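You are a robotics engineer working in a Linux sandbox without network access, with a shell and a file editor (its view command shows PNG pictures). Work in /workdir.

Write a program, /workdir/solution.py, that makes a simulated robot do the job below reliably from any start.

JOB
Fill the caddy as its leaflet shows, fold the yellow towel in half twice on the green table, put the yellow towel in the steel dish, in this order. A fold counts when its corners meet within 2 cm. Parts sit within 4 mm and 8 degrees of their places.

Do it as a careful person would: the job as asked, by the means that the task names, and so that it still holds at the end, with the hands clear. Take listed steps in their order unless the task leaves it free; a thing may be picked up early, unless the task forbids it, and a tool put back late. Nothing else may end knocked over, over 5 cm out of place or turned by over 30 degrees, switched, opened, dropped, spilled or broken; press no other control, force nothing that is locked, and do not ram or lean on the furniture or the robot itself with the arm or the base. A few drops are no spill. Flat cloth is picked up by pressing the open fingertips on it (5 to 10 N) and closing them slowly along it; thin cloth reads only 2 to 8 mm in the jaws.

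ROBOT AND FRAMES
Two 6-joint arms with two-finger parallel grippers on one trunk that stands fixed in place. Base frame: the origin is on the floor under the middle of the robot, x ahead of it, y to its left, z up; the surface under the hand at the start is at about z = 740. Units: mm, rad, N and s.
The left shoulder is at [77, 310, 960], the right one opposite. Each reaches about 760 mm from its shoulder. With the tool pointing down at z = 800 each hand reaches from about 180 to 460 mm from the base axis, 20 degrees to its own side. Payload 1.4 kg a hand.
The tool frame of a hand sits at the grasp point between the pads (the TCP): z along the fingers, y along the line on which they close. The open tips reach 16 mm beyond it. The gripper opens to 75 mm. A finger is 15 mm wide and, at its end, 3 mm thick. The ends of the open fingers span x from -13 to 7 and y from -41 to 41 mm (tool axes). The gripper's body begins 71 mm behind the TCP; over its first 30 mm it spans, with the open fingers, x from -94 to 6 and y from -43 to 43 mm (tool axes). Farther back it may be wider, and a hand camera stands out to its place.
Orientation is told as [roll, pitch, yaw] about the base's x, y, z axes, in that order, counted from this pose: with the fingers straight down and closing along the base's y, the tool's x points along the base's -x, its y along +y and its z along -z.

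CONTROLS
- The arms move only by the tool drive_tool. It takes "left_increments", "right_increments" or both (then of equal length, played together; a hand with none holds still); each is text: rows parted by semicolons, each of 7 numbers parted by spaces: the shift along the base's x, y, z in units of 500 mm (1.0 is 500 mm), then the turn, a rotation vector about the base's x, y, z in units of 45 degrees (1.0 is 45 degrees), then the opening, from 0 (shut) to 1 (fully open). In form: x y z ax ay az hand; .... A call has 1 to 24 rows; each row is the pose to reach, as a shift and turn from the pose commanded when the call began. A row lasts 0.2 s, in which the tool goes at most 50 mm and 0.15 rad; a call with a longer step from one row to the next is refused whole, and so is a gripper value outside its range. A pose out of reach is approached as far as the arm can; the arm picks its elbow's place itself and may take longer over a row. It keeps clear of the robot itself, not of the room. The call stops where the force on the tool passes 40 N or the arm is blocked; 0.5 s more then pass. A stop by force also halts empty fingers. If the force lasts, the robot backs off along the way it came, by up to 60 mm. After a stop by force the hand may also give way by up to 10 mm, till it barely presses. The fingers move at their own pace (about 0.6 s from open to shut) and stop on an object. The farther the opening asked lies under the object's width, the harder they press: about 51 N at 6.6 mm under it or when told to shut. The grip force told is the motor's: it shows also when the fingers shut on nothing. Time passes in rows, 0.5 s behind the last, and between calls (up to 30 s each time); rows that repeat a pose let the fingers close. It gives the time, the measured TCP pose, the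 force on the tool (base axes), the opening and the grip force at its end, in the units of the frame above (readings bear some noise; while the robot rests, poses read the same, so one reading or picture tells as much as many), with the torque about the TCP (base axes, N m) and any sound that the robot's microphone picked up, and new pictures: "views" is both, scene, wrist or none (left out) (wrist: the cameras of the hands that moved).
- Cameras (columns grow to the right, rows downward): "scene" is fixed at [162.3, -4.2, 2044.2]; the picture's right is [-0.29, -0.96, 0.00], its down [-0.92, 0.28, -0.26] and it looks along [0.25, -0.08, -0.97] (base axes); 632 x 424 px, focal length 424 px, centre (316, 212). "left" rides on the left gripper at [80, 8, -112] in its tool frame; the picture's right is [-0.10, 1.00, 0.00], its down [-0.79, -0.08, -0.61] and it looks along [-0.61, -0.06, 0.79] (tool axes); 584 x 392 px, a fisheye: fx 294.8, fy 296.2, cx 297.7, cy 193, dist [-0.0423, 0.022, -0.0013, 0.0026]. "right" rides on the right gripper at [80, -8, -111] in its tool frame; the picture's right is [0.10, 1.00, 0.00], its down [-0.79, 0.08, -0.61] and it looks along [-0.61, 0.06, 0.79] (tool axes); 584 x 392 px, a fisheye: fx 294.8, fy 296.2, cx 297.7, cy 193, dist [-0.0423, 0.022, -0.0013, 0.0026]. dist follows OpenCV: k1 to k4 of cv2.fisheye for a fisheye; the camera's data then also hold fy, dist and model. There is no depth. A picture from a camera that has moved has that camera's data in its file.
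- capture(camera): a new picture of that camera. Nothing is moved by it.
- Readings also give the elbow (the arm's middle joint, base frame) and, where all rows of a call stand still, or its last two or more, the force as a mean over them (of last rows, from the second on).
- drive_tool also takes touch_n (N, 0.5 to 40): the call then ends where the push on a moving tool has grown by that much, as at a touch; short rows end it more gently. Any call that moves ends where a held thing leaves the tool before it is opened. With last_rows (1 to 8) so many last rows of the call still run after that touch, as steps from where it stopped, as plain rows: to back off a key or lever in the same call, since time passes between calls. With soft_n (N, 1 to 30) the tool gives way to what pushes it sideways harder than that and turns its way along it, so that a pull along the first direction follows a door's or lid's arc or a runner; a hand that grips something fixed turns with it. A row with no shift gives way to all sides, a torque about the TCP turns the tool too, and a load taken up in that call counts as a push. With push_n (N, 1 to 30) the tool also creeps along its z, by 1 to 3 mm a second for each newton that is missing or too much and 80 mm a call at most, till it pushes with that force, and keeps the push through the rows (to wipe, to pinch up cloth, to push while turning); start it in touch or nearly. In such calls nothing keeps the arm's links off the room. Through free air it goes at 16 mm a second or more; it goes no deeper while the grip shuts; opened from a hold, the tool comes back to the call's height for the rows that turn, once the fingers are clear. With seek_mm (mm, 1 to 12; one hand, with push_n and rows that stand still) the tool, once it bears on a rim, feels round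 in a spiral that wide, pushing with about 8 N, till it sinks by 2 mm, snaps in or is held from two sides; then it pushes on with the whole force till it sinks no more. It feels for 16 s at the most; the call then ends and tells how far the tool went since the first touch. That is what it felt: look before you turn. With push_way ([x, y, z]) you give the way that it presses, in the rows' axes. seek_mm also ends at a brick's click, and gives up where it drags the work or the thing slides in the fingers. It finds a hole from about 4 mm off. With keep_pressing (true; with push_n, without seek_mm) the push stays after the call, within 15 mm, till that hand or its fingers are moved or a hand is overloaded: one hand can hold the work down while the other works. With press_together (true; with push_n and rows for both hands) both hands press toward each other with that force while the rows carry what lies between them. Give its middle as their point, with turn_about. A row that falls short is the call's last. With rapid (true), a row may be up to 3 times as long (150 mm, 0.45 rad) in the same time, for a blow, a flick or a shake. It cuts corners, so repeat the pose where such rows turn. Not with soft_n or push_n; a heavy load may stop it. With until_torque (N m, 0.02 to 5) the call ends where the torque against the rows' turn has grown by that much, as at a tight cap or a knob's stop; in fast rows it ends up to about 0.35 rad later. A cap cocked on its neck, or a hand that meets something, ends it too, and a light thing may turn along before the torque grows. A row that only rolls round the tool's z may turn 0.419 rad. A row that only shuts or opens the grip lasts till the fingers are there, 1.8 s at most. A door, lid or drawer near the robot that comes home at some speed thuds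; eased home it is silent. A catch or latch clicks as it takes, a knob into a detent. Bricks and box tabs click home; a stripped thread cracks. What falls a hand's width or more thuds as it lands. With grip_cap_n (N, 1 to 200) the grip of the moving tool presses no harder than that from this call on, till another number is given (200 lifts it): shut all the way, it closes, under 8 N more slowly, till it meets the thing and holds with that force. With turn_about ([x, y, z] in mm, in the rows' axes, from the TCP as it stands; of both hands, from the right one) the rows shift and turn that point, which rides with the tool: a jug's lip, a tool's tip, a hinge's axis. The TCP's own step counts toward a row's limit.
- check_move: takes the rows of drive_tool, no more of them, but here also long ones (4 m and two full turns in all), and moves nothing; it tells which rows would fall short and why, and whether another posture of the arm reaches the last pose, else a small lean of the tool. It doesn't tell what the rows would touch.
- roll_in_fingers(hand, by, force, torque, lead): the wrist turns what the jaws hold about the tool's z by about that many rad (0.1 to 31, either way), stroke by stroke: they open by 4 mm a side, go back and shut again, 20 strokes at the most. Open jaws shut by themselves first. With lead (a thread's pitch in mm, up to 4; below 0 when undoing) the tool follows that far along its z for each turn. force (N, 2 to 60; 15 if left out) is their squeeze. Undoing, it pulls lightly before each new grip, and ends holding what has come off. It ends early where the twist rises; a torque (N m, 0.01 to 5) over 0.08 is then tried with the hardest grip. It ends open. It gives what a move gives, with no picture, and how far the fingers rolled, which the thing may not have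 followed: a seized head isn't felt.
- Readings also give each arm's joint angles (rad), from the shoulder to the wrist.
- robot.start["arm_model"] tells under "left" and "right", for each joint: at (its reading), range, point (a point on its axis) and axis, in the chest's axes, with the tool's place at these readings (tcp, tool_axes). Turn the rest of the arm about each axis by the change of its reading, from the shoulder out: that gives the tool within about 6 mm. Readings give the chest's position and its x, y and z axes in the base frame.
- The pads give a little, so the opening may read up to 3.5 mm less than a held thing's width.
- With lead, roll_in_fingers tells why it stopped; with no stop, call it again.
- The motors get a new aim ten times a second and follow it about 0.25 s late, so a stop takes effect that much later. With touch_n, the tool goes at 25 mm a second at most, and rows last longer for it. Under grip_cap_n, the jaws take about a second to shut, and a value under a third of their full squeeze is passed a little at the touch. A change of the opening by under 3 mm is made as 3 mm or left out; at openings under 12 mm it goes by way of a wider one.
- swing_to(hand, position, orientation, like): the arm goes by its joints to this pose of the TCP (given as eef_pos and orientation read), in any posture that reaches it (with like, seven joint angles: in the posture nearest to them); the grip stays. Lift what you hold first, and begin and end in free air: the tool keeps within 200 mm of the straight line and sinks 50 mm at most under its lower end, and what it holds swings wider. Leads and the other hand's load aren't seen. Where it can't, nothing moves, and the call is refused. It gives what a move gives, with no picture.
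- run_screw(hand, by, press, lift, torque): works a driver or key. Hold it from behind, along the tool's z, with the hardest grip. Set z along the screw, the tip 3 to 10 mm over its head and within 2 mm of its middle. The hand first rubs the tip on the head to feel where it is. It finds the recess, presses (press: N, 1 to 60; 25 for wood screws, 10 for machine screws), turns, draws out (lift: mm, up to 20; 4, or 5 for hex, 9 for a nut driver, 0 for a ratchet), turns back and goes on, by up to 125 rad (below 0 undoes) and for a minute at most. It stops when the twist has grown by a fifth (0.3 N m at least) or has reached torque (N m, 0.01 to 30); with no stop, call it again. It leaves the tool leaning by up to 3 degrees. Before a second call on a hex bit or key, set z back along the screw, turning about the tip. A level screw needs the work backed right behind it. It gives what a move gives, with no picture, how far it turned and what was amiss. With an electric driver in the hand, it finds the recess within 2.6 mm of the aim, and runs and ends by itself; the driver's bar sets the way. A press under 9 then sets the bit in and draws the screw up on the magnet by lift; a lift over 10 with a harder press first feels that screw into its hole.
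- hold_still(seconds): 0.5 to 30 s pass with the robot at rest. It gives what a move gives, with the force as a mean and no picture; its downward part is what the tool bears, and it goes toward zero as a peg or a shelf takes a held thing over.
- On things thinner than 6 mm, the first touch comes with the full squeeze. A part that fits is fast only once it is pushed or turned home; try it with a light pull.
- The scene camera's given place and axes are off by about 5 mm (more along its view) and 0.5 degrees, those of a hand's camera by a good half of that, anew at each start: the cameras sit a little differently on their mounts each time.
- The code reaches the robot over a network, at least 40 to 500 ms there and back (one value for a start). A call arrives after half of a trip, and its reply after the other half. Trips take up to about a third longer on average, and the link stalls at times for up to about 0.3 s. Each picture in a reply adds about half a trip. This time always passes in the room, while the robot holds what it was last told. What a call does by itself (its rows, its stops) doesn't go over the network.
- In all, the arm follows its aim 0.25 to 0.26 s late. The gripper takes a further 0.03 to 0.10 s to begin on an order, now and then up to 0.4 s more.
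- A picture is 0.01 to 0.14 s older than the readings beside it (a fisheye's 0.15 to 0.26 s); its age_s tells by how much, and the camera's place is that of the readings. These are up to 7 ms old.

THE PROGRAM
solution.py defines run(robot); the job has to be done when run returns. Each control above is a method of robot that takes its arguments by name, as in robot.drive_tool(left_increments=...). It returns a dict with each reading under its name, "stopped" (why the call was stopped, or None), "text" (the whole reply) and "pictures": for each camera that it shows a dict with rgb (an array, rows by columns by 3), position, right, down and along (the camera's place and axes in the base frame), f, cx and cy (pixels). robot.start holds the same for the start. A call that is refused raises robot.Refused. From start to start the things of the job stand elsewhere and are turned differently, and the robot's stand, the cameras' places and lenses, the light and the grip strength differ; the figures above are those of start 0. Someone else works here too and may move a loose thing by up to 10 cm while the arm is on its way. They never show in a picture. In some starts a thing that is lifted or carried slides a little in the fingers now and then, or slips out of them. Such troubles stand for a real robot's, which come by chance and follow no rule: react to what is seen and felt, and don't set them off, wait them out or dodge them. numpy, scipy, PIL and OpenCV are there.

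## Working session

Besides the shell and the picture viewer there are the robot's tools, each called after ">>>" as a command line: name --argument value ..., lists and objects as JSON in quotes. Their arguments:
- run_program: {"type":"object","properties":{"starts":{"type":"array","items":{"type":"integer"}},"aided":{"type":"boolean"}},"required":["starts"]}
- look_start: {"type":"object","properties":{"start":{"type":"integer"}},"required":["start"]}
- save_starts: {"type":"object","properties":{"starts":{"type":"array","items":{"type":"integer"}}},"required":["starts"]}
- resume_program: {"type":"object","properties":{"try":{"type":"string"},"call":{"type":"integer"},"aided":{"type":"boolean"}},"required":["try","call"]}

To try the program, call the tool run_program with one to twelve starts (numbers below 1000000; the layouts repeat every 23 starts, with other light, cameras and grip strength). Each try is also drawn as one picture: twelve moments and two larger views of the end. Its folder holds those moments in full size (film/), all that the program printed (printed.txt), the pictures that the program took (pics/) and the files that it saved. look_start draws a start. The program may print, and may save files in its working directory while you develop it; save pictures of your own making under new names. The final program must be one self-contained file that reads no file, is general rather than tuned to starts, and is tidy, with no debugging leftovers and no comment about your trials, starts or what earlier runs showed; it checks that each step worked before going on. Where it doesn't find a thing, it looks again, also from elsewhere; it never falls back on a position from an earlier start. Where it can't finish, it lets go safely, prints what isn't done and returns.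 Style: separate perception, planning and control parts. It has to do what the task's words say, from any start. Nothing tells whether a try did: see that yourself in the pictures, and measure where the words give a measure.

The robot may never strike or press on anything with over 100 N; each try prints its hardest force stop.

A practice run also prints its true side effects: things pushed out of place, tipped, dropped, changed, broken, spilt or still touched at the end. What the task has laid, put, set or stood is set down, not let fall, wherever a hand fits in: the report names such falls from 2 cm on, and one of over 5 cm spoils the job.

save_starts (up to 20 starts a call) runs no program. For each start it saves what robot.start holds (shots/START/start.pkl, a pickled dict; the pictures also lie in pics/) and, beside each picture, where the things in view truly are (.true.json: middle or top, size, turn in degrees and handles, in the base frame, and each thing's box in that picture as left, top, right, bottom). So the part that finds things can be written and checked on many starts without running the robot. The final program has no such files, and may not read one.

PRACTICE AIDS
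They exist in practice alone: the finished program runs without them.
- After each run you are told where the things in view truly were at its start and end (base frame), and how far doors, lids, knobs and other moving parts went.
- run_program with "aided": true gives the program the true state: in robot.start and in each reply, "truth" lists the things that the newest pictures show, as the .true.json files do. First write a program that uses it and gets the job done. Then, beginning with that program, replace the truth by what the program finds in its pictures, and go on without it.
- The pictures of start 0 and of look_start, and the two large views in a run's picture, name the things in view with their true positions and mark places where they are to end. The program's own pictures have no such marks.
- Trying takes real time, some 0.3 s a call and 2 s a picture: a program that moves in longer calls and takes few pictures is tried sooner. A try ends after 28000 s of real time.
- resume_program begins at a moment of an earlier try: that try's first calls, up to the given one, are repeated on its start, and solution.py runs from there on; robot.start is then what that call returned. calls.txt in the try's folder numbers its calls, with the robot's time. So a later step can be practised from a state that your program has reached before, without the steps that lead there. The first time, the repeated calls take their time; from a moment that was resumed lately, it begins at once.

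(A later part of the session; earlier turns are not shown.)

```bash
cd /workdir; cat src/i_towel.py | head -330
```

```text
from h_caddy import *  # build: drop

# ======================================================================================
# Control: taking and leaving cloth
# ======================================================================================


class Hold:
    """Cloth in a hand: the opening that gathered it, and toward which finger (1 or -1 along y) its edge lies."""

    def __init__(self, opening, edge, pinch=None):
        self.opening, self.edge, self.pinch = opening, edge, pinch


class ClothHands:
    """The ways in which the hands take cloth and leave it."""

    def __init__(self, operator):
        self.operator, self.rig, self.scene, self.space = operator, operator.rig, operator.scene, operator.space
        self.planner = ClothPlanner(self.space)
        self.holds = {}

    def map_towel(self, middle, size=150.0, cell=2.0, z=CLOTH_Z):
        """Look at the towel from above till all of its outline is well seen."""
        self.operator.park("left")
        towel = TowelMap(middle, 225.0 * cell, cell, z)
        points = Grid(np.subtract(middle[:2], size), np.add(middle[:2], size), size).points(z).reshape(-1, 3)
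        for _ in range(4):
            view = self.operator.view("right", points, (300.0, 360.0, 420.0), towel.eyes)
            towel.add(view, self.scene.hidden("towel", "dish"))
            if not towel.area:
                self.scene.lost.add("towel")
                raise Trouble("the towel is not where it was")
            points = towel.doubtful(0.12)[::3]
            if len(points) < 2:
                break
            points = points + 25.0 * line_of_sight(towel.middle, points)[0]
        self.scene.things["towel"] = Heap(towel)
        return towel

    def sight(self, side, point, reach, under=0, z=CLOTH_Z):
        """The corner near the point as the hand's own camera shows it now, in the arm's terms; or None."""
        view = self.operator.look(side)
        patch = TowelMap(point, 130.0, 1.0, z)
        patch.add(view, self.scene.hidden("towel"))
        seen = patch.corner_near(point, reach)
        return seen and (seen.uppermost(view, under) if under else seen).placed(view.slack)

    def sight_edge(self, side, frame):
        """The frame, shifted onto the cloth's edge as the hand's own camera shows it now, in the arm's terms."""
        view = self.operator.look(side)
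        patch = TowelMap(frame.p, 130.0, 1.0, CLOTH_Z + LAYER)
        patch.add(view, self.scene.hidden("towel"))
        edge = patch.edge_near(frame)
        note('edge', side, edge and edge.p - frame.p)
        if edge is None:
            raise Trouble("the towel's edge is not where it was")
        return view.slack @ edge

    def hover(self, side, pose, opening):
        """Bring the hand to where its camera shows the cloth that it is to touch at this pose."""
        self.operator.note_arms()
        above = self.planner.sighting(side, pose, opening)
        if above is None:
            raise Trouble(f"the {side} hand cannot get at the towel")
        self.operator.go(side, above, opening, ignore=("towel",))

    def press(self, poses, force):
        """Bring the fingertips down to these poses from just above, and press them on the cloth."""
        rig = self.rig
        above = {side: pose.shifted(8.0 * UP) for side, pose in poses.items()}
        rig.follow({side: [pose] for side, pose in above.items()}, step=25.0)
        rig.settle(above, 1.0, 2)
        rig.nudge({side: rig.arms[side].give(pose, -force * UP, pose.to_world(FINGER_TIP * UP)) - 8.0 * np.eye(6)[2]
                   for side, pose in poses.items()}, step=10.0, rest=2)

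    def wipe(self, openings, still):
        """Bring the fingers to these openings slowly; one (1 or -1 along y; 0 for neither) stays where it is."""
        arms = self.rig.arms
        changes = {side: opening - arms[side].width for side, opening in openings.items()}
        shares = np.linspace(0.0, 1.0, 2 + round(max(map(abs, changes.values())) / 7.0))[1:]
        shifts = {side: -still[side] * changes[side] / 2 * unit(at_height(self.rig.hand(side).R[:, 1], 0.0))
                  for side in openings}
        done = self.rig.drive({side: [arms[side].aim.shifted(share * shifts[side]) for share in shares] for side in openings},
                              {side: list(arms[side].width + shares * changes[side]) for side in openings})
        if not done:
            self.rig.grip(openings, 2)
        return shifts

    def gather(self, side, pose, hold, force, least, most=FULL_OPENING):
        """Shut the open fingertips on the cloth, toward the inner one, and lift it a little; tells whether they hold enough."""
        self.press({side: pose}, force)
        shift = self.wipe({side: 0.0}, {side: -0.9 * hold.edge})[side]
        self.rig.move(side, pose.shifted(0.6 * shift + 18.0 * UP), step=12.0)
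        self.holds[side] = hold
        note('pinch', side, hold.opening, force, 'tilt', tilt_of(pose) * 57, 'width', self.rig.arms[side].width)
        if not least <= self.rig.arms[side].width <= most:
            self.leave({side: pose.shifted(0.6 * shift)})
        return side in self.holds

    def aim_at(self, pinch, reach):
        """Look at the corner from close by, and give the pinch of it as it is seen and the hand's pose; or None.

        A pinch from the top needs no more than the map, if the corner does not show well from there.
        """
        self.operator.note_arms()
        rough = self.planner.beside(pinch)
        if rough is None:
            return None
        self.hover(pinch.side, rough[1], pinch.opening)
        seen = self.sight(pinch.side, pinch.corner.point, reach, pinch.corner.under, pinch.rim)
        note('sight', pinch.side, seen and (seen.point - pinch.corner.point, round(seen.flaw, 1)))
        exact = seen and seen.inward @ pinch.corner.inward > 0.8 and self.planner.beside(pinch.anew(seen, pinch.grasps))
        return exact or (rough if pinch.grasp.out < 0.0 else None)

    def take_corner(self, pinch, reach=35.0):
        """Pinch the corner, by one grasp after the other until the fingers hold the layers that they are to."""
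        side, grasps = pinch.side, pinch.grasps
        for k, grasp in enumerate(grasps):
            aim = self.aim_at(pinch.anew(pinch.corner, grasps[k:]), reach)
            if aim is not None:
                pinch, pose = aim
                hold = Hold(grasp.opening, -np.sign(pose.R[:, 1] @ pinch.across), pinch)
                if self.gather(side, pose, hold, grasp.force, grasp.least, SINGLE_RIDGE if pinch.corner.under == 1 else FULL_OPENING):
                    return
        raise Trouble(f"the {side} hand does not get hold of the towel's corner")

    def scoop(self, scoop):
        """Shut the leaning hand on the cloth's edge."""
        side, rig, shares = scoop.side, self.rig, np.linspace(0.0, 1.0, 9)[1:]
        for deeper in (0.0, 5.0):
            self.hover(side, scoop.pose, scoop.OPENING)
            pose = scoop.pose.shifted(self.sight_edge(side, scoop.edge).p - scoop.edge.p - 0.4 * deeper * UP)
            rig.move(side, pose.shifted(8.0 * (UP - scoop.edge.R[:, 0])), pose, step=20.0)
            rig.settle({side: pose}, 1.0, 2)
            slide = scoop.slide + deeper * scoop.edge.R[:, 0]
            if not rig.drive({side: [rig.arms[side].aim.shifted(share * slide) for share in shares]},
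                             {side: list(scoop.OPENING * (1.0 - shares))}):
                rig.grip({side: 0.0}, 2)
            note('scoop', side, rig.arms[side].width)
            if rig.arms[side].width > 1.0:
                self.holds[side] = Hold(scoop.OPENING, 0.0)
                return
            self.slip_off(side, -scoop.edge.R[:, 0])
        raise Trouble(f"the {side} hand does not get hold of the towel's edge")

    def slip_off(self, side, away):
        """Open the leaning hand in the air and draw it back from the cloth."""
        self.holds.pop(side, None)
        self.rig.grip({side: 36.0}, 3)
        hand = self.rig.hand(side)
        self.rig.move(side, hand.shifted(-40.0 * hand.R[:, 2]), hand.shifted(60.0 * (away - hand.R[:, 2])), step=25.0)

    def back_out(self, side, away):
        """Open the leaning hand over the cloth, keeping its lower finger up, and draw it out from under what it held."""
        arm, hand = self.rig.arms[side], self.rig.hand(side)
        upward = np.sign(hand.R[2, 1]) * hand.R[:, 1]
        steps = ((12.0, 0.0), (18.0, 0.0), (24.0, 0.0), (30.0, 3.0), (36.0, 10.0), (40.0, 22.0), (40.0, 38.0), (40.0, 55.0))
        self.holds.pop(side)
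        self.rig.drive({side: [arm.aim.shifted(max(width - 22.0, 0.0) / 2 * upward + back * (away + UP / 4)) for width, back in steps]},
                       {side: [width for width, _ in steps]})
        self.operator.rise(side, 70.0)

    def check_holds(self):
        if any(self.rig.arms[side].width < 1.0 for side in self.holds):
            raise Trouble("the towel has slipped out of the fingers")

    def lift_off(self, poses):
        self.rig.follow({side: [self.space.lifted(side, pose, pose.p[2] + rise) or pose for rise in (10.0, 45.0)]
                         for side, pose in poses.items()}, step=15.0)

    def leave(self, poses, force=3.0):
        """Set the held cloth down, and wipe what the fingers have gathered flat again toward its edge."""
        self.press(poses, force)
        holds = {side: self.holds.pop(side) for side in poses}
        shifts = self.wipe({side: min(hold.opening + 12.0, FULL_OPENING) for side, hold in holds.items()},
                           {side: -hold.edge for side, hold in holds.items()})
        self.lift_off({side: pose.shifted(shifts[side]) for side, pose in poses.items()})

    def let_go(self):
        """Lower whatever cloth the hands still hold onto the table, open them and go up."""
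        downs = {}
        for side in self.holds:
            hand = self.rig.hand(side)
            poses = (self.planner.hand_at(side, at_height(hand.p + shift, CLOTH_Z + 15.0), bearing(-hand.R[:, 0]), lean=True)
                     for shift in (0.3 * (hand.p[2] - CLOTH_Z - 40.0) * heading(0.0), np.zeros(3)))
            downs[side] = next((pose for pose in poses if self.planner.free(side, pose, 50.0)), hand)
        self.holds = {}
        if downs:
            self.rig.follow({side: [pose] for side, pose in downs.items()}, step=25.0)
            self.rig.grip({side: 50.0 for side in downs}, 3)
        for side in SIDES:
            if self.rig.hand(side).p[2] < TABLE_Z + 110.0:
                self.operator.rise(side, 60.0)

    def drag(self, drag):
        """Take a corner and draw it along; it is left at the end, unless the other hand is to take its partner."""
        side = drag.pinch.side
        self.operator.park(other(side))
        self.take_corner(drag.pinch)
        self.rig.move(side, *drag.way[:-1], drag.way[-1].shifted(12.0 * UP), step=28.0)
        self.check_holds()
        if drag.partner is None:
            self.leave({side: drag.way[-1]})

    def haul(self, haul):
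        """Take the heap by its middle and slide it along the table."""
        side = haul.side
        self.operator.park(other(side))
        self.hover(side, haul.first, 60.0)
        if not self.gather(side, haul.first, Hold(60.0, 0.0), 8.0, 1.0):
            raise Trouble(f"the {side} hand does not get hold of the towel")
        self.rig.move(side, haul.last.shifted(15.0 * UP), haul.last.shifted(6.0 * UP), step=22.0)
        self.holds.pop(side)
        self.rig.grip({side: 55.0}, 3)
        self.operator.rise(side, 70.0)


# ======================================================================================
# Control: spreading, folding and stowing the towel
# ======================================================================================
ROUNDS = 80
# After so many seconds with the towel, a fold is no longer opened to be made anew; and after so many it is given up.
PATIENCE, LIMIT = 1500.0, 2200.0
# The corners of a fold are to look no farther apart than this; a picture makes their gap a little wider than it is.
# If they look farther apart than that, on the table and in the dish, the uppermost is tucked toward the others.
MEETING, SNUG = 20.5, (13.0, 17.0)


def line_between(corners):
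    """The frame on the line from the "right" to the "left" corner, with y that way, and the hem's span along it."""
    across = at_height(corners["left"] - corners["right"], 0.0)
    span = min(np.linalg.norm(across), TOWEL_WIDTH + 3.0)
    height = (corners["left"][2] + corners["right"][2]) / 2
    return Pose(at_height(corners["right"] + span / 2 * unit(across), height), rot_z(bearing(across) - math.pi / 2)), span


class TowelWork(ClothHands):
    """Spreads the towel, folds it twice and lays it in the dish."""

    def __init__(self, operator):
        super().__init__(operator)
        self.tried, self.left_at, self.drags = [], None, 0
        self.folds, self.yaw, self.slides, self.stowed = 0, 0.0, 0, False
        self.skew, self.refolds, self.setbacks = SKEW, 0, 0
        self.gaps, self.shifts, self.began = [], 0, 0.0

    def spread(self, towel):
        """Make one move toward holding a short hem in both hands; tells whether they now do."""
        for move in filter(None, self.planner.spreading_moves(towel, self.left_at, self.drags)):
            kind = (type(move), getattr(move, "partner", None) is None)
            if not any(kind == before and np.linalg.norm(move.point - point) < 15.0 for before, point in self.tried):
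                break
        else:
            self.tried = []
            raise Trouble("no corner of the towel can be taken")
        self.tried = self.tried[-3:] + [(kind, move.point)]
        self.log_move(move)
        if isinstance(move, Haul):
            self.haul(move)
        elif isinstance(move, Pair):
            self.take_pair(move)
        else:
            self.drags += 1
            self.drag(move)
            self.left_at = at_height(move.way[-1].to_world(TIP_REACH * UP), CLOTH_Z)
            if move.partner is not None:
                self.take_partner(other(move.pinch.side), move.partner)
        return len(self.holds) == 2

    def take_partner(self, side, expected):
        """Find the other end of the hem that one hand holds, and take it with this one; or else any likely corner."""
        held, patch = self.rig.hand(other(side)).p, TowelMap(expected, 260.0, 2.0)
        points = Grid(expected[:2] - 70.0, expected[:2] + 70.0, 70.0).points(CLOTH_Z).reshape(-1, 3)
        for _ in range(2):
            patch.add(self.operator.view(side, points, (260.0, 320.0, 380.0), patch.eyes), self.scene.hidden("towel", "dish"))
            partner = patch.hem_end(held, INWARD_HEM[side])
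            self.log_map(patch, 'partner', expected, partner and (partner.point, round(partner.flaw, 1)))
            if partner is not None:
                break
        self.operator.note_arms()
        if partner is not None and self.planner.beside(hem_pinch(side, partner)):
            return self.take_corner(hem_pinch(side, partner))
        for corner in [partner] if partner else [corner for corner in patch.corners() if corner.doubt < 0.0]:
            for _, _, pinch, stance in self.planner.rough_holds(side, corner, OUTWARD[side] * (corner.point - held)):
                if self.planner.beside(pinch):
                    self.take_corner(pinch)
                    self.holds[side].pinch = stance
                    return
        raise Trouble("the hem's other corner does not lie free")

    def take_pair(self, pair):
        self.operator.park("left")
        for side in SIDES[::-1]:
            self.take_corner(pair.pinches[side])
            self.holds[side].pinch = pair.stances[side]

    def pinches(self):
        return {side: self.holds[side].pinch for side in SIDES}

    def hem_hands(self, line, span, *stop):
        return self.planner.hem_hands(self.pinches(), line, span, *stop)

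    def carry_hem(self, line, span, way, step=25.0, rest=1):
        """Carry the held side through these places (ahead, height), counted from a line on the table."""
        self.carry([self.hem_hands(line, span, *stop) for stop in way], step, rest)

    def carry(self, stops, step, rest=1):
        if None in stops:
            raise Trouble("the hands cannot carry the towel there")
        if not self.rig.follow({side: [stop[side] for stop in stops] for side in SIDES}, step=step, rest=rest):
            raise Trouble("the hands were stopped with the towel")
        self.check_holds()

    def lift(self, site):
        """Lift the held hem off the table where it lies, and bring it over the site."""
        line = line_between({side: at_height(self.rig.hand(side).p, CLOTH_Z) for side in SIDES})[0]
        self.drags, self.left_at = 0, None
        for share in (0.3, 0.6, 1.0) if self.rig.hand("right").p[2] < TABLE_Z + 150.0 else ():
            stop = (0.0, 0.6 * share * TOWEL_LENGTH)
            if share == 1.0 or self.hem_hands(line.toward(site, share), TOWEL_WIDTH, *stop):
                self.carry_hem(line.toward(site, share), TOWEL_WIDTH, [stop], 30.0, 0)

    def draw_taut(self, site):
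        """Draw the hands apart till the hanging towel holds them back; gives the span of its held side."""
        span = TOWEL_WIDTH
        for wanted in ((TOWEL_WIDTH + TOWEL_LENGTH) / 2, TOWEL_LENGTH):
            hands = self.hem_hands(site, wanted, *HANG)
            if hands is None:
                break
```

```bash
cd /workdir; cat src/i_towel.py | tail -n +331; cat src/j_job.py; cat src/x2.py
```

```text
            self.carry([hands], 14.0, 2)
            tips = [hands[side].to_world(TIP_REACH * UP) - self.rig.hand(side).to_world(TIP_REACH * UP) for side in SIDES]
            lack = (tips[0] - tips[1]) @ site.R[:, 1]
            span = max(wanted - max(lack - 8.0, 0.0), TOWEL_WIDTH)
            note('taut', wanted, lack)
            if lack > 22.0:
                break
        return span

    def hang(self, site, shake, span=TOWEL_WIDTH):
        self.carry_hem(site, span, [HANG], 35.0, 6)
        if shake:
            beats = [site.R @ beat for beat in [(30.0, 0.0, 0.0), (-20.0, 0.0, -55.0)] * 4 + [(0.0, 0.0, 0.0)] * 6]
            self.rig.drive({side: [self.rig.arms[side].aim.shifted(beat) for beat in beats] for side in SIDES}, rapid=True)
        self.log('hang')

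    def lay_out(self):
        """Lay the hanging towel out away from the robot, which leaves its other hem free."""
        plan = self.planner.flat_site(self.pinches())
        if plan is None:
            raise Trouble("there is no room to lay the towel out")
        self.lift(plan[0])
        self.carry_hem(plan[0], TOWEL_WIDTH, [HANG], 35.0)
        spans = np.arange(self.draw_taut(plan[0]), TOWEL_WIDTH + 15.0, -25.0)
        site, span, way = first_found(self.planner.flat_site(self.pinches(), span) for span in spans) or plan
        note('lay', span, site.p, way[-1])
        self.hang(site, True, span)
        self.carry_hem(site, span, way)
        self.holds = {}
        self.rig.grip({side: 50.0 for side in SIDES}, 4)
        self.lift_off({side: self.rig.hand(side) for side in SIDES})
        self.scene.things["towel"].middle = site.to_world((way[-1][0] / 2, 0.0, 0.0))

    def lower_corners(self, line, reach, most_flaw=3.0):
        """The square corners near this line's ends, each as its own hand sees it."""
        found = {}
        for side in SIDES:
            seen = self.sight(side, line.to_world((0.0, OUTWARD[side] * TOWEL_WIDTH / 2, 0.0)), reach)
            note('lower', side, seen and (seen.point, round(seen.flaw, 1), line.R.T @ seen.inward * 10))
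            if seen is not None and seen.flaw < most_flaw and seen.inward @ line.R @ unit((1.0, -OUTWARD[side], 0.0)) > 0.85:
                found[side] = seen.point
        return found

    def bring_over(self, line, most_flaw):
        """Bring the held hem over the half that lies on the table; gives the lower corners near this line, or None."""
        self.carry_hem(line @ self.skew, TOWEL_WIDTH, OVER, 22.0, 0)
        corners = {}
        for shift in (0.0, -40.0):
            self.carry_hem(line @ self.skew, TOWEL_WIDTH, [(80.0 + shift, 55.0)], 22.0)
            corners.update(self.lower_corners(line.shifted((shift + 10.0) * line.R[:, 0]), 65.0, most_flaw))
            if len(corners) == 2:
                break
        self.log('near', False)
        if len(corners) == 2 and abs(np.linalg.norm(corners["left"] - corners["right"]) - TOWEL_WIDTH) < 12.0:
            return corners
        return None

    def lay_over(self, corners):
        """Set the held hem down on the lower corners, and see how well it meets them."""
        line, span = line_between(corners)
        self.carry_hem(line @ self.skew, span, [(STUB + 25.0, 30.0 + LAYER)], 15.0)
        corners.update(self.lower_corners(line, 15.0))
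        line, span = line_between(corners)
        hands = self.hem_hands(line @ self.skew, span, STUB, 2 * LAYER - 4.0, False)
        if hands is None:
            raise Trouble("the hands cannot set the towel down")
        self.log('before', False)
        self.leave(hands, 2.0)
        self.log('left')
        self.folds, self.yaw = 1, bearing(line.R[:, 0])
        self.scene.things["towel"].middle = line.to_world((ONCE_FOLDED[0] / 2, 0.0, 0.0))

    def fold_once(self):
        """Hang the towel by the hem that the hands hold, lay its lower half on the table and bring that hem back over it.

        If either hem is not straight, the towel is only laid out flatter.
        """
        note('widths', [(self.rig.arms[side].width, self.holds[side].pinch.exact) for side in SIDES])
        exact = all(hold.pinch.exact and self.rig.arms[side].width < SINGLE_EDGE for side, hold in self.holds.items())
        site = exact and self.planner.fold_site(self.pinches())
        if site:
            note('site', site.p, bearing(site.R[:, 0]))
            self.lift(site)
        for attempt in range(2 if site else 0):
            self.hang(site, attempt > 0)
            self.carry_hem(site, TOWEL_WIDTH, DRAPE)
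            corners = self.bring_over(site, 3.0 if attempt else 1.2)
            if corners is not None:
                return self.lay_over(corners)
        self.lay_out()

    def gap_at(self, folded, end, layers):
        """How far the uppermost layer falls short of the others at this end of the hems, along and across them; or None."""
        frame, eyes = folded.corner_frame(-1, OUTWARD[end]), []
        points = frame.to_world([(x, y, 0.0) for x in (-20.0, 45.0) for y in (-20.0, 45.0)])
        for _ in range(2):
            view = self.operator.view("right", points, (230.0, 270.0), eyes)
            gap = shortfall(view, frame, layers)
            note('gap', end, gap, (view.camera.pose.p - frame.p).round())
            if gap is not None:
                return gap
            eyes.append(view.camera.pose.p)
        return None

    def first_fold_is_true(self, folded):
        """Whether the corners meet; if not, the next hem is aimed to make up for the miss."""
        leeway = 1.5 * self.refolds
        if not folded.fits(ONCE_FOLDED, 11.0 + leeway):
            return False
        left, right = (self.gap_at(folded, end, 2) for end in SIDES)
        if left is None or right is None:
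            return self.refolds > 0
        if max(np.linalg.norm(left) - 2.0, np.linalg.norm(right) + 2.0) < MEETING - 2.0 + leeway:
            return True
        misses = np.clip([left[0] - 2.0, right[0] - 2.0, left[1] - INNER_GAIN / 2], -10.0, 10.0) / 2
        self.skew = self.skew @ Pose((-misses[:2].mean(), misses[2], 0.0), rot_z((misses[0] - misses[1]) / TOWEL_WIDTH))
        return False

    def tuck(self, tuck, floor):
        self.hover("right", tuck.pose, tuck.opening)
        view = self.operator.look("right")
        ends = layer_ends(view, tuck.corner, floor + 1.5 * LAYER, False, 4.0, 55.0)
        note('tuck', ends, tuck.opening, tuck.stroke, tilt_of(tuck.pose))
        pose = view.slack @ tuck.pose.shifted(tuck.corner.R @ (np.zeros(3) if ends is None else ends))
        self.press({"right": pose}, 6.0)
        shift = self.wipe({"right": tuck.opening - tuck.stroke}, {"right": tuck.edge})["right"]
        self.lift_off({"right": pose.shifted(shift)})

    def neaten(self, folded):
        """Tuck the uppermost layer once more if that is called for and has helped so far; tells whether it was."""
        gap, floor = self.gap_at(folded, "right", 4), DISH_FLOOR if self.stowed else TABLE_Z
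        self.gaps.append(0.0 if gap is None else np.linalg.norm(gap))
        tries = 2 if self.gaps[-1] < MEETING else 3
        stalled = len(self.gaps) > 2 * tries or len(self.gaps) > tries and self.gaps[-1] > self.gaps[-1 - tries] - 3.0
        due = SNUG[self.stowed] < self.gaps[-1] < 40.0 and not stalled
        tuck = due and self.planner.tuck(folded.corner_frame(-1, -1), floor, gap)
        if tuck:
            self.tuck(tuck, floor)
        return bool(tuck)

    def second_fold_is_true(self, folded):
        leeway = max(self.refolds - 2.0, 0.0)
        return folded.fits(TWICE_FOLDED, 17.0 + 2.0 * leeway) and self.gaps[-1] < MEETING + leeway

    def unfold(self, folded):
        """Take the once folded towel by its upper hem, and lay it out."""
        pair = self.planner.pair([folded.corner(-1, OUTWARD[side], 1) for side in SIDES], 1.4)
        if pair is not None:
            self.take_pair(pair)
        self.folds, self.refolds = 0, self.refolds + 1
        if pair is not None:
            self.lay_out()

    def turn_back(self, folded):
        """Open the second fold again."""
        drag = self.planner.turning_back(folded, self.stowed)
        if drag is not None:
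            self.drag(drag)
            self.scene.things["towel"].middle = at_height(drag.way[-1].p + 110.0 * unit(drag.point - drag.way[-1].p), CLOTH_Z)
        self.folds, self.refolds, self.slides, self.stowed = int(drag is not None), self.refolds + 1, 0, False

    def follow_corner(self, page, reach):
        """Count the page's stops from where the staying corner now is, within `reach`; gives how far that has slid."""
        view = self.operator.look("right")
        frame = view.slack.inverse() @ page.base
        ends = layer_ends(view, frame, CLOTH_Z, False, reach / 2 - 5.0, reach + 5.0)
        note('staying', page.base.p, ends)
        if ends is None or np.linalg.norm(ends) > reach:
            return 0.0
        page.base = page.base.shifted(page.base.R @ ends)
        return np.linalg.norm(ends)

    def lay_page(self, page, stops):
        way = [page.at("right", *stop) for stop in stops]
        if None in way:
            raise Trouble("the right hand cannot lay the towel's side down")
        self.rig.move("right", *way, step=14.0)
        self.rig.settle({"right": way[-1]}, 1.5, 1)

    def fold_again(self, page):
        """Turn the left side of the once folded towel over onto its right side."""
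        across = page.base.R[:, 1]
        self.take_corner(page.pinch)
        self.log('held', False)
        self.lay_page(page, [(page.base.to_local(self.rig.hand("right").to_world(TIP_REACH * UP))[1], 22.0, 0.45)])
        self.scoop(page.scoop)
        self.log('shut', False)
        self.carry([page.both(*stop) for stop in page.RISING], 16.0)
        self.follow_corner(page, 40.0)
        self.log('top', False)
        self.carry([page.both(*stop) for stop in page.FALLING], 16.0)
        self.log('near')
        self.slip_off("left", across)
        self.lay_page(page, page.LAYING)
        slid = self.follow_corner(page, 20.0)
        self.log('laid', False)
        if slid > 4.0:
            self.lay_page(page, page.LAYING[1:])
            self.log('laid2')
        self.back_out("right", -across)
        self.log('out')
        self.folds, self.yaw, self.gaps = 2, bearing(page.base.R[:, 0]), []
        self.scene.things["towel"].middle = page.result().frame.p

    def find_dish(self):
        dish = self.scene.things["dish"].pose
        points = dish.to_world([(x, y, 15.0) for x in (-160.0, 0.0, 160.0) for y in (-130.0, 0.0, 130.0)])
        views = []
        for _ in range(2):
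            views.append(self.operator.view("right", points, (330.0, 380.0, 430.0), [view.camera.pose.p for view in views]))
        found = search_dish(views, self.scene.calibration)
        note('dish', dish.p, found and found.pose.p)
        if found is None:
            raise Trouble("the dish is not where it was")
        self.scene.things["dish"] = found

    def take_spine(self, pinch):
        """Pinch all layers of the twice folded towel by the middle of its spine."""
        for grasp in pinch.grasps:
            pinch = pinch.anew(pinch.corner, [grasp])
            pose, middle = self.planner.pinch_hand(pinch), pinch.corner.point + pinch.inset * pinch.corner.ahead
            if pose is None:
                break
            self.hover("right", pose, grasp.opening)
            pose = pose.shifted(self.sight_edge("right", Pose(middle, rot_z(bearing(pinch.corner.behind)))).p - middle)
            if self.gather("right", pose, Hold(grasp.opening, -np.sign(pose.R[:, 1] @ pinch.across)), grasp.force, 5.5):
                return
        raise Trouble("the right hand does not get hold of all the layers")

    def stow(self, folded):
        """Slide the twice folded towel over the rim into the dish, or as far toward it as one hold allows."""
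        if not self.slides:
            self.find_dish()
        slide, rig = self.planner.stowing(folded) or self.planner.stowing(folded, 3), self.rig
        if slide is None:
            raise Trouble("the right hand cannot bring the towel to the dish")
        note('stow', slide.pinch.sense, slide.complete, [round(tilt_of(pose), 2) for pose in slide.way[::3]])
        self.take_spine(slide.pinch)
        self.log('pinched')
        last = slide.way[-1]
        self.yaw, self.scene.things["towel"].middle = bearing(slide.result.frame.R[:, 0]), slide.result.frame.p
        rig.move("right", *slide.way, step=15.0)
        self.slides, self.stowed, self.gaps, self.shifts = self.slides + 1, slide.complete, [], 0
        self.holds["right"].edge = 0.0
        self.leave({"right": last.shifted((-4.0 if slide.complete else 6.0 - SLIDE_HEIGHT) * UP)})

    def find_towel(self):
        if "towel" in self.scene.lost or "towel" not in self.scene.things:
            self.scene.lost.discard("towel")
            self.operator.survey()
        if "towel" not in self.scene.things:
            raise Trouble("the towel cannot be found")
        size, cell = (100.0, 1.5) if self.folds else (150.0, 2.0)
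        return self.map_towel(self.scene.things["towel"].middle, size, cell, DISH_FLOOR + LAYER if self.stowed else CLOTH_Z)

    def overhang(self, folded):
        """How far the stack reaches beyond the dish's outline."""
        corners = self.scene.things["dish"].pose.to_local([corner.point for corner in folded.corners()])
        return np.max(np.abs(corners[:, :2]) - DISH_HALF[:2])

    def centre(self, folded):
        """Slide the stack off the dish's wall if it lies against that; tells whether it did."""
        haul = self.stowed and self.shifts < 3 and self.overhang(folded) > 1.0 and self.planner.centring(folded)
        if haul:
            note('centre', haul.first.p, haul.last.p, self.overhang(folded))
            self.shifts += 1
            self.operator.go("right", haul.first.shifted(40.0 * UP), FULL_OPENING, ignore=("towel",))
            self.press({"right": haul.first}, 5.0)
            self.rig.nudge({"right": haul.first.twist_to(haul.last)}, 8.0, 2)
            self.lift_off({"right": self.rig.hand("right")})
        return bool(haul)

    def see_to_stack(self, folded):
        """Take the next step with the twice folded towel; tells whether none is left."""
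        if self.setbacks >= 3 and not self.stowed:
            self.turn_back(folded)
        elif self.setbacks >= 3 or not (self.centre(folded) or self.neaten(folded)):
            sound = not self.gaps or self.second_fold_is_true(folded)
            if not (sound and (not self.stowed or self.overhang(folded) < 10.0) or self.is_late()):
                self.turn_back(folded)
            elif self.stowed:
                return True
            else:
                self.stow(folded)
        return False

    def is_late(self, seconds=PATIENCE):
        return self.rig.reply["t"] > self.began + seconds

    def advance(self):
        """Look at the towel and take the next step, or a step back if it lies badly; tells whether none is left."""
        towel = self.find_towel()
        folded = towel.rectangle(self.yaw) if self.folds else None
        self.log_map(towel, 'rect' if folded else 'hems', self.folds, folded and (folded.frame.p, round(bearing(folded.frame.R[:, 0]), 2), folded.size, round(folded.stray)))
        if self.folds == 2 and folded.fits(TWICE_FOLDED, 55.0) and self.setbacks < 5:
            if self.see_to_stack(folded):
                return True
        elif self.folds and folded.fits(ONCE_FOLDED, 70.0) and self.setbacks < 5:
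            page, self.folds = Page(self.planner, folded), 1
            if self.setbacks < 3 and page.is_feasible() and (self.is_late() or self.first_fold_is_true(folded)):
                self.fold_again(page)
            else:
                self.unfold(folded)
        else:
            self.folds, self.slides, self.stowed = 0, 0, False
            if self.spread(towel):
                self.fold_once()
        self.setbacks = 0
        return False

    def finish(self):
        """Fold the towel twice and lay it in the dish."""
        self.began = self.rig.reply["t"]
        for _ in range(ROUNDS):
            if self.is_late(LIMIT) and not self.folds:
                break
            try:
                if self.advance():
                    return
            except Trouble as trouble:
                note('TROUBLE', trouble)
                print(f"Trying again: {trouble}.")
                self.setbacks += 1
                self.let_go()
        raise Trouble("the towel does not come right")
from i_towel import *  # build: drop

# ======================================================================================
# The job
# ======================================================================================


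class Job:
    def __init__(self, robot):
        self.operator = Operator(robot)
        self.caddy, self.towel = CaddyWork(self.operator), TowelWork(self.operator)

    def look_round(self):
        for _ in STATION_SHIFTS:
            self.operator.survey()
            missing = {"caddy", "dish", "towel"} - set(self.operator.scene.things)
            if not missing:
                return
        raise Trouble(f"the {' and the '.join(sorted(missing))} cannot be found")

    def do(self):
        self.look_round()
        self.caddy.fill()
        berth = self.towel.planner.caddy_berth()
        if self.operator.calibration.caddy.p[1] < berth:
            self.caddy.slide_to(berth)
        self.towel.finish()

    def clear_hands(self):
        """Put down whatever the hands hold and take them out of the way."""
        steps = [functools.partial(self.caddy.set_down, side, load.name) for side, load in self.operator.loads.items() if load]
        for step in (*steps, self.towel.let_go, *(functools.partial(self.operator.park, side) for side in SIDES)):
            try:
                step()
            except Trouble as trouble:
                print(f"While clearing the hands, {trouble}.")

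    def undone(self):
        steps = [f"put the {name} in the caddy" for name in SEATS if name not in self.operator.scene.seated]
        steps += ["fold the towel once", "fold the towel a second time"][self.towel.folds:]
        return steps + ["put the towel in the dish"] * (not self.towel.stowed)


def run(robot):
    job = Job(robot)
    try:
        job.do()
    except Trouble as trouble:
        print(f"Giving up: {trouble}.")
    job.clear_hands()
    print(f"Not done: {', '.join(job.undone())}." if job.undone() else "Done.")
"""dev-only: towel experiments"""
from j_job import *
import j_job
from x1 import ticket,save,resume,tow
import dev,pickle,os,traceback
def top(op,M,tag):
    c=np.array(op.rig.robot.truth['yellow towel']['own_corners']); n=op.rig.robot.n
    im=np.nan_to_num(M.rgb).clip(0,255).astype(np.uint8)[::-1,::-1,::-1].copy(); px=lambda q:(int(M.grid.shape[1]-1-M.grid.cells(q)[1]),int(M.grid.shape[0]-1-M.grid.cells(q)[0]))
    for i,q in enumerate(c): cv2.circle(im,px(q),1,(0,0,255),-1); cv2.putText(im,str(i),(px(q)[0]+(-12,4,4,-12)[i],px(q)[1]+(12,-3,12,-3)[i]),0,.35,(0,0,255),1)
    for q in M.corners()[:5] if tag!='rect' else (): cv2.putText(im,'%.1f'%q.flaw,(px(q.point-30*q.inward)[0]-10,px(q.point-30*q.inward)[1]+4),0,.4,(255,255,255),1)
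    o=px(M.middle) if M.area else (130,130); o=np.clip(o,130,M.grid.shape[0]-130); cv2.imwrite(f'top_{n:03d}_{tag}.png',im[o[1]-130:o[1]+130,o[0]-130:o[0]+130]); pickle.dump((M.grid,M.rgb,M.quality,M.bare,c),open(f'map_{n:03d}.pkl','wb'))
def stack(c,yaw=0.):
    """corner offsets in a frame of this yaw, lowest first"""
    c=np.array(c); i=lambda v:str(np.round(v).astype(int).tolist()).replace(' ',''); R=rot_z(-yaw)
    if distance.pdist(c[:,:2]).max()<120:
        k=np.argsort(c[:,2]); c=c[k]; return 'four '+''.join(map(str,k))+i(c[0])+' '+' '.join(i(R@(q-c[0])) for q in c[1:])+' max %.0f'%distance.pdist(c[:,:2]).max()
    out=[]
    for pair in sorted(((0,1),(2,3)),key=lambda p:-(R@c[p[0]])[1]):
        a,b=sorted(c[list(pair)],key=lambda q:q[2]); out.append(i(a)+i(R@(b-a)))
    return 'pairs '+' '.join(out)
CAP=[560]
class Capped(Exception): pass
class Dev(TowelWork):
    yaw=0.; slides=0; setbacks=0; eyes=('right',); gaps=(); shifts=0; began=0.
    def corners(s): return s.rig.robot.truth['yellow towel']['own_corners']
    def st(s): return stack(s.corners(),s.yaw)
    def log(s,tag,shoot=True):
        if shoot:
            for k in s.eyes: s.rig.picture(k)
        t=s.rig.robot.truth['yellow towel']
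        note(tag,s.st(),'' if t['call']==s.rig.robot.n else 'OLD','tips',*[s.rig.hand(k).to_world(19*UP).round() for k in s.holds],*(['dish',next((np.round(v[:2]) for k,v in s.rig.robot.truth['steel dish'].items() if k in('centre','top','top_centre')),list(s.rig.robot.truth['steel dish']))] if s.folds==2 else []))
    def log_map(s,M,tag,*more):
        top(s.operator,M,tag); note(tag,s.st() if tag=='rect' else np.array(s.corners()).astype(int)[:,:2].tolist(),*more)
    def log_move(s,m):
        I=lambda p:np.round(p[:2]).astype(int).tolist(); c=np.array(s.corners()); who=lambda q:(lambda d:'%s/%.1f'%(d.argmin() if d.min()<25 else '-',q.doubt))(np.linalg.norm((c-q.point)[:,:2],axis=1))
        if isinstance(m,Haul): note('MOVE haul',m.side,I(m.first.p),I(m.last.p))
        elif isinstance(m,Pair): note('MOVE pair',*[(who(p.corner),I(p.corner.point)) for p in m.pinches.values()])
        else: note('MOVE','drag' if m.partner is None else 'tug',m.pinch.side,m.pinch.hem,who(m.pinch.corner),I(m.pinch.corner.point),I(m.way[-1].p),m.partner)
    def turn_back(s,f): note('MOVE back'); super().turn_back(f)
    def unfold(s,f): note('MOVE unfold'); super().unfold(f)
    def lift(s,site): s.yaw=bearing(site.R[:,0]); super().lift(site)
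    def advance(s):
        if s.rig.robot.n>CAP[0]+(60 if s.folds==2 else 0) and not s.stowed: raise Capped()
        save(s.operator,'r%03d'%s.rig.robot.n,s); print('round',s.rig.robot.n,s.folds,s.st() if s.folds else '')
        return super().advance()
    def fold_again(s,page):
        super().fold_again(page); note('==',s.st())
def wedge(op):
    pose=op.scene.things['leaflet'].pose; slope=unit((LEAFLET_HEIGHT,0.,LEAFLET_HALF[0]))
    op.scene.things['leaflet']=Block(pose,[slope,slope*(-1,1,1),(0,1,0),(0,-1,0),UP],[LEAFLET_HALF[0]*slope[0]]*2+[LEAFLET_HALF[1]]*2+[LEAFLET_HEIGHT])
def guard(T,f):
    try: f()
    except Trouble as e: print('TROUBLE',e,T.rig.robot.n,T.st()); note('TROUBLE',e)
class DevCaddy(CaddyWork):
    def fill(s):
        try: super().fill()
        except Trouble as e:
            print('CADDY FAILED',e); note('CADDY FAILED',e); save(s.operator,'failed')
            for side,load in s.operator.loads.items():
                if load: s.set_down(side,load.name)
        save(s.operator,'caddy')
def main(robot):
    j_job.TowelWork=Dev; j_job.CaddyWork=DevCaddy; robot=dev.Recorder(robot)
    try: j_job.run(robot)
    except Capped: print('CAPPED')
    except Exception: print(traceback.format_exc()[-900:]); note(traceback.format_exc())
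    print(robot.n,stack(robot.truth['yellow towel']['own_corners']))
```

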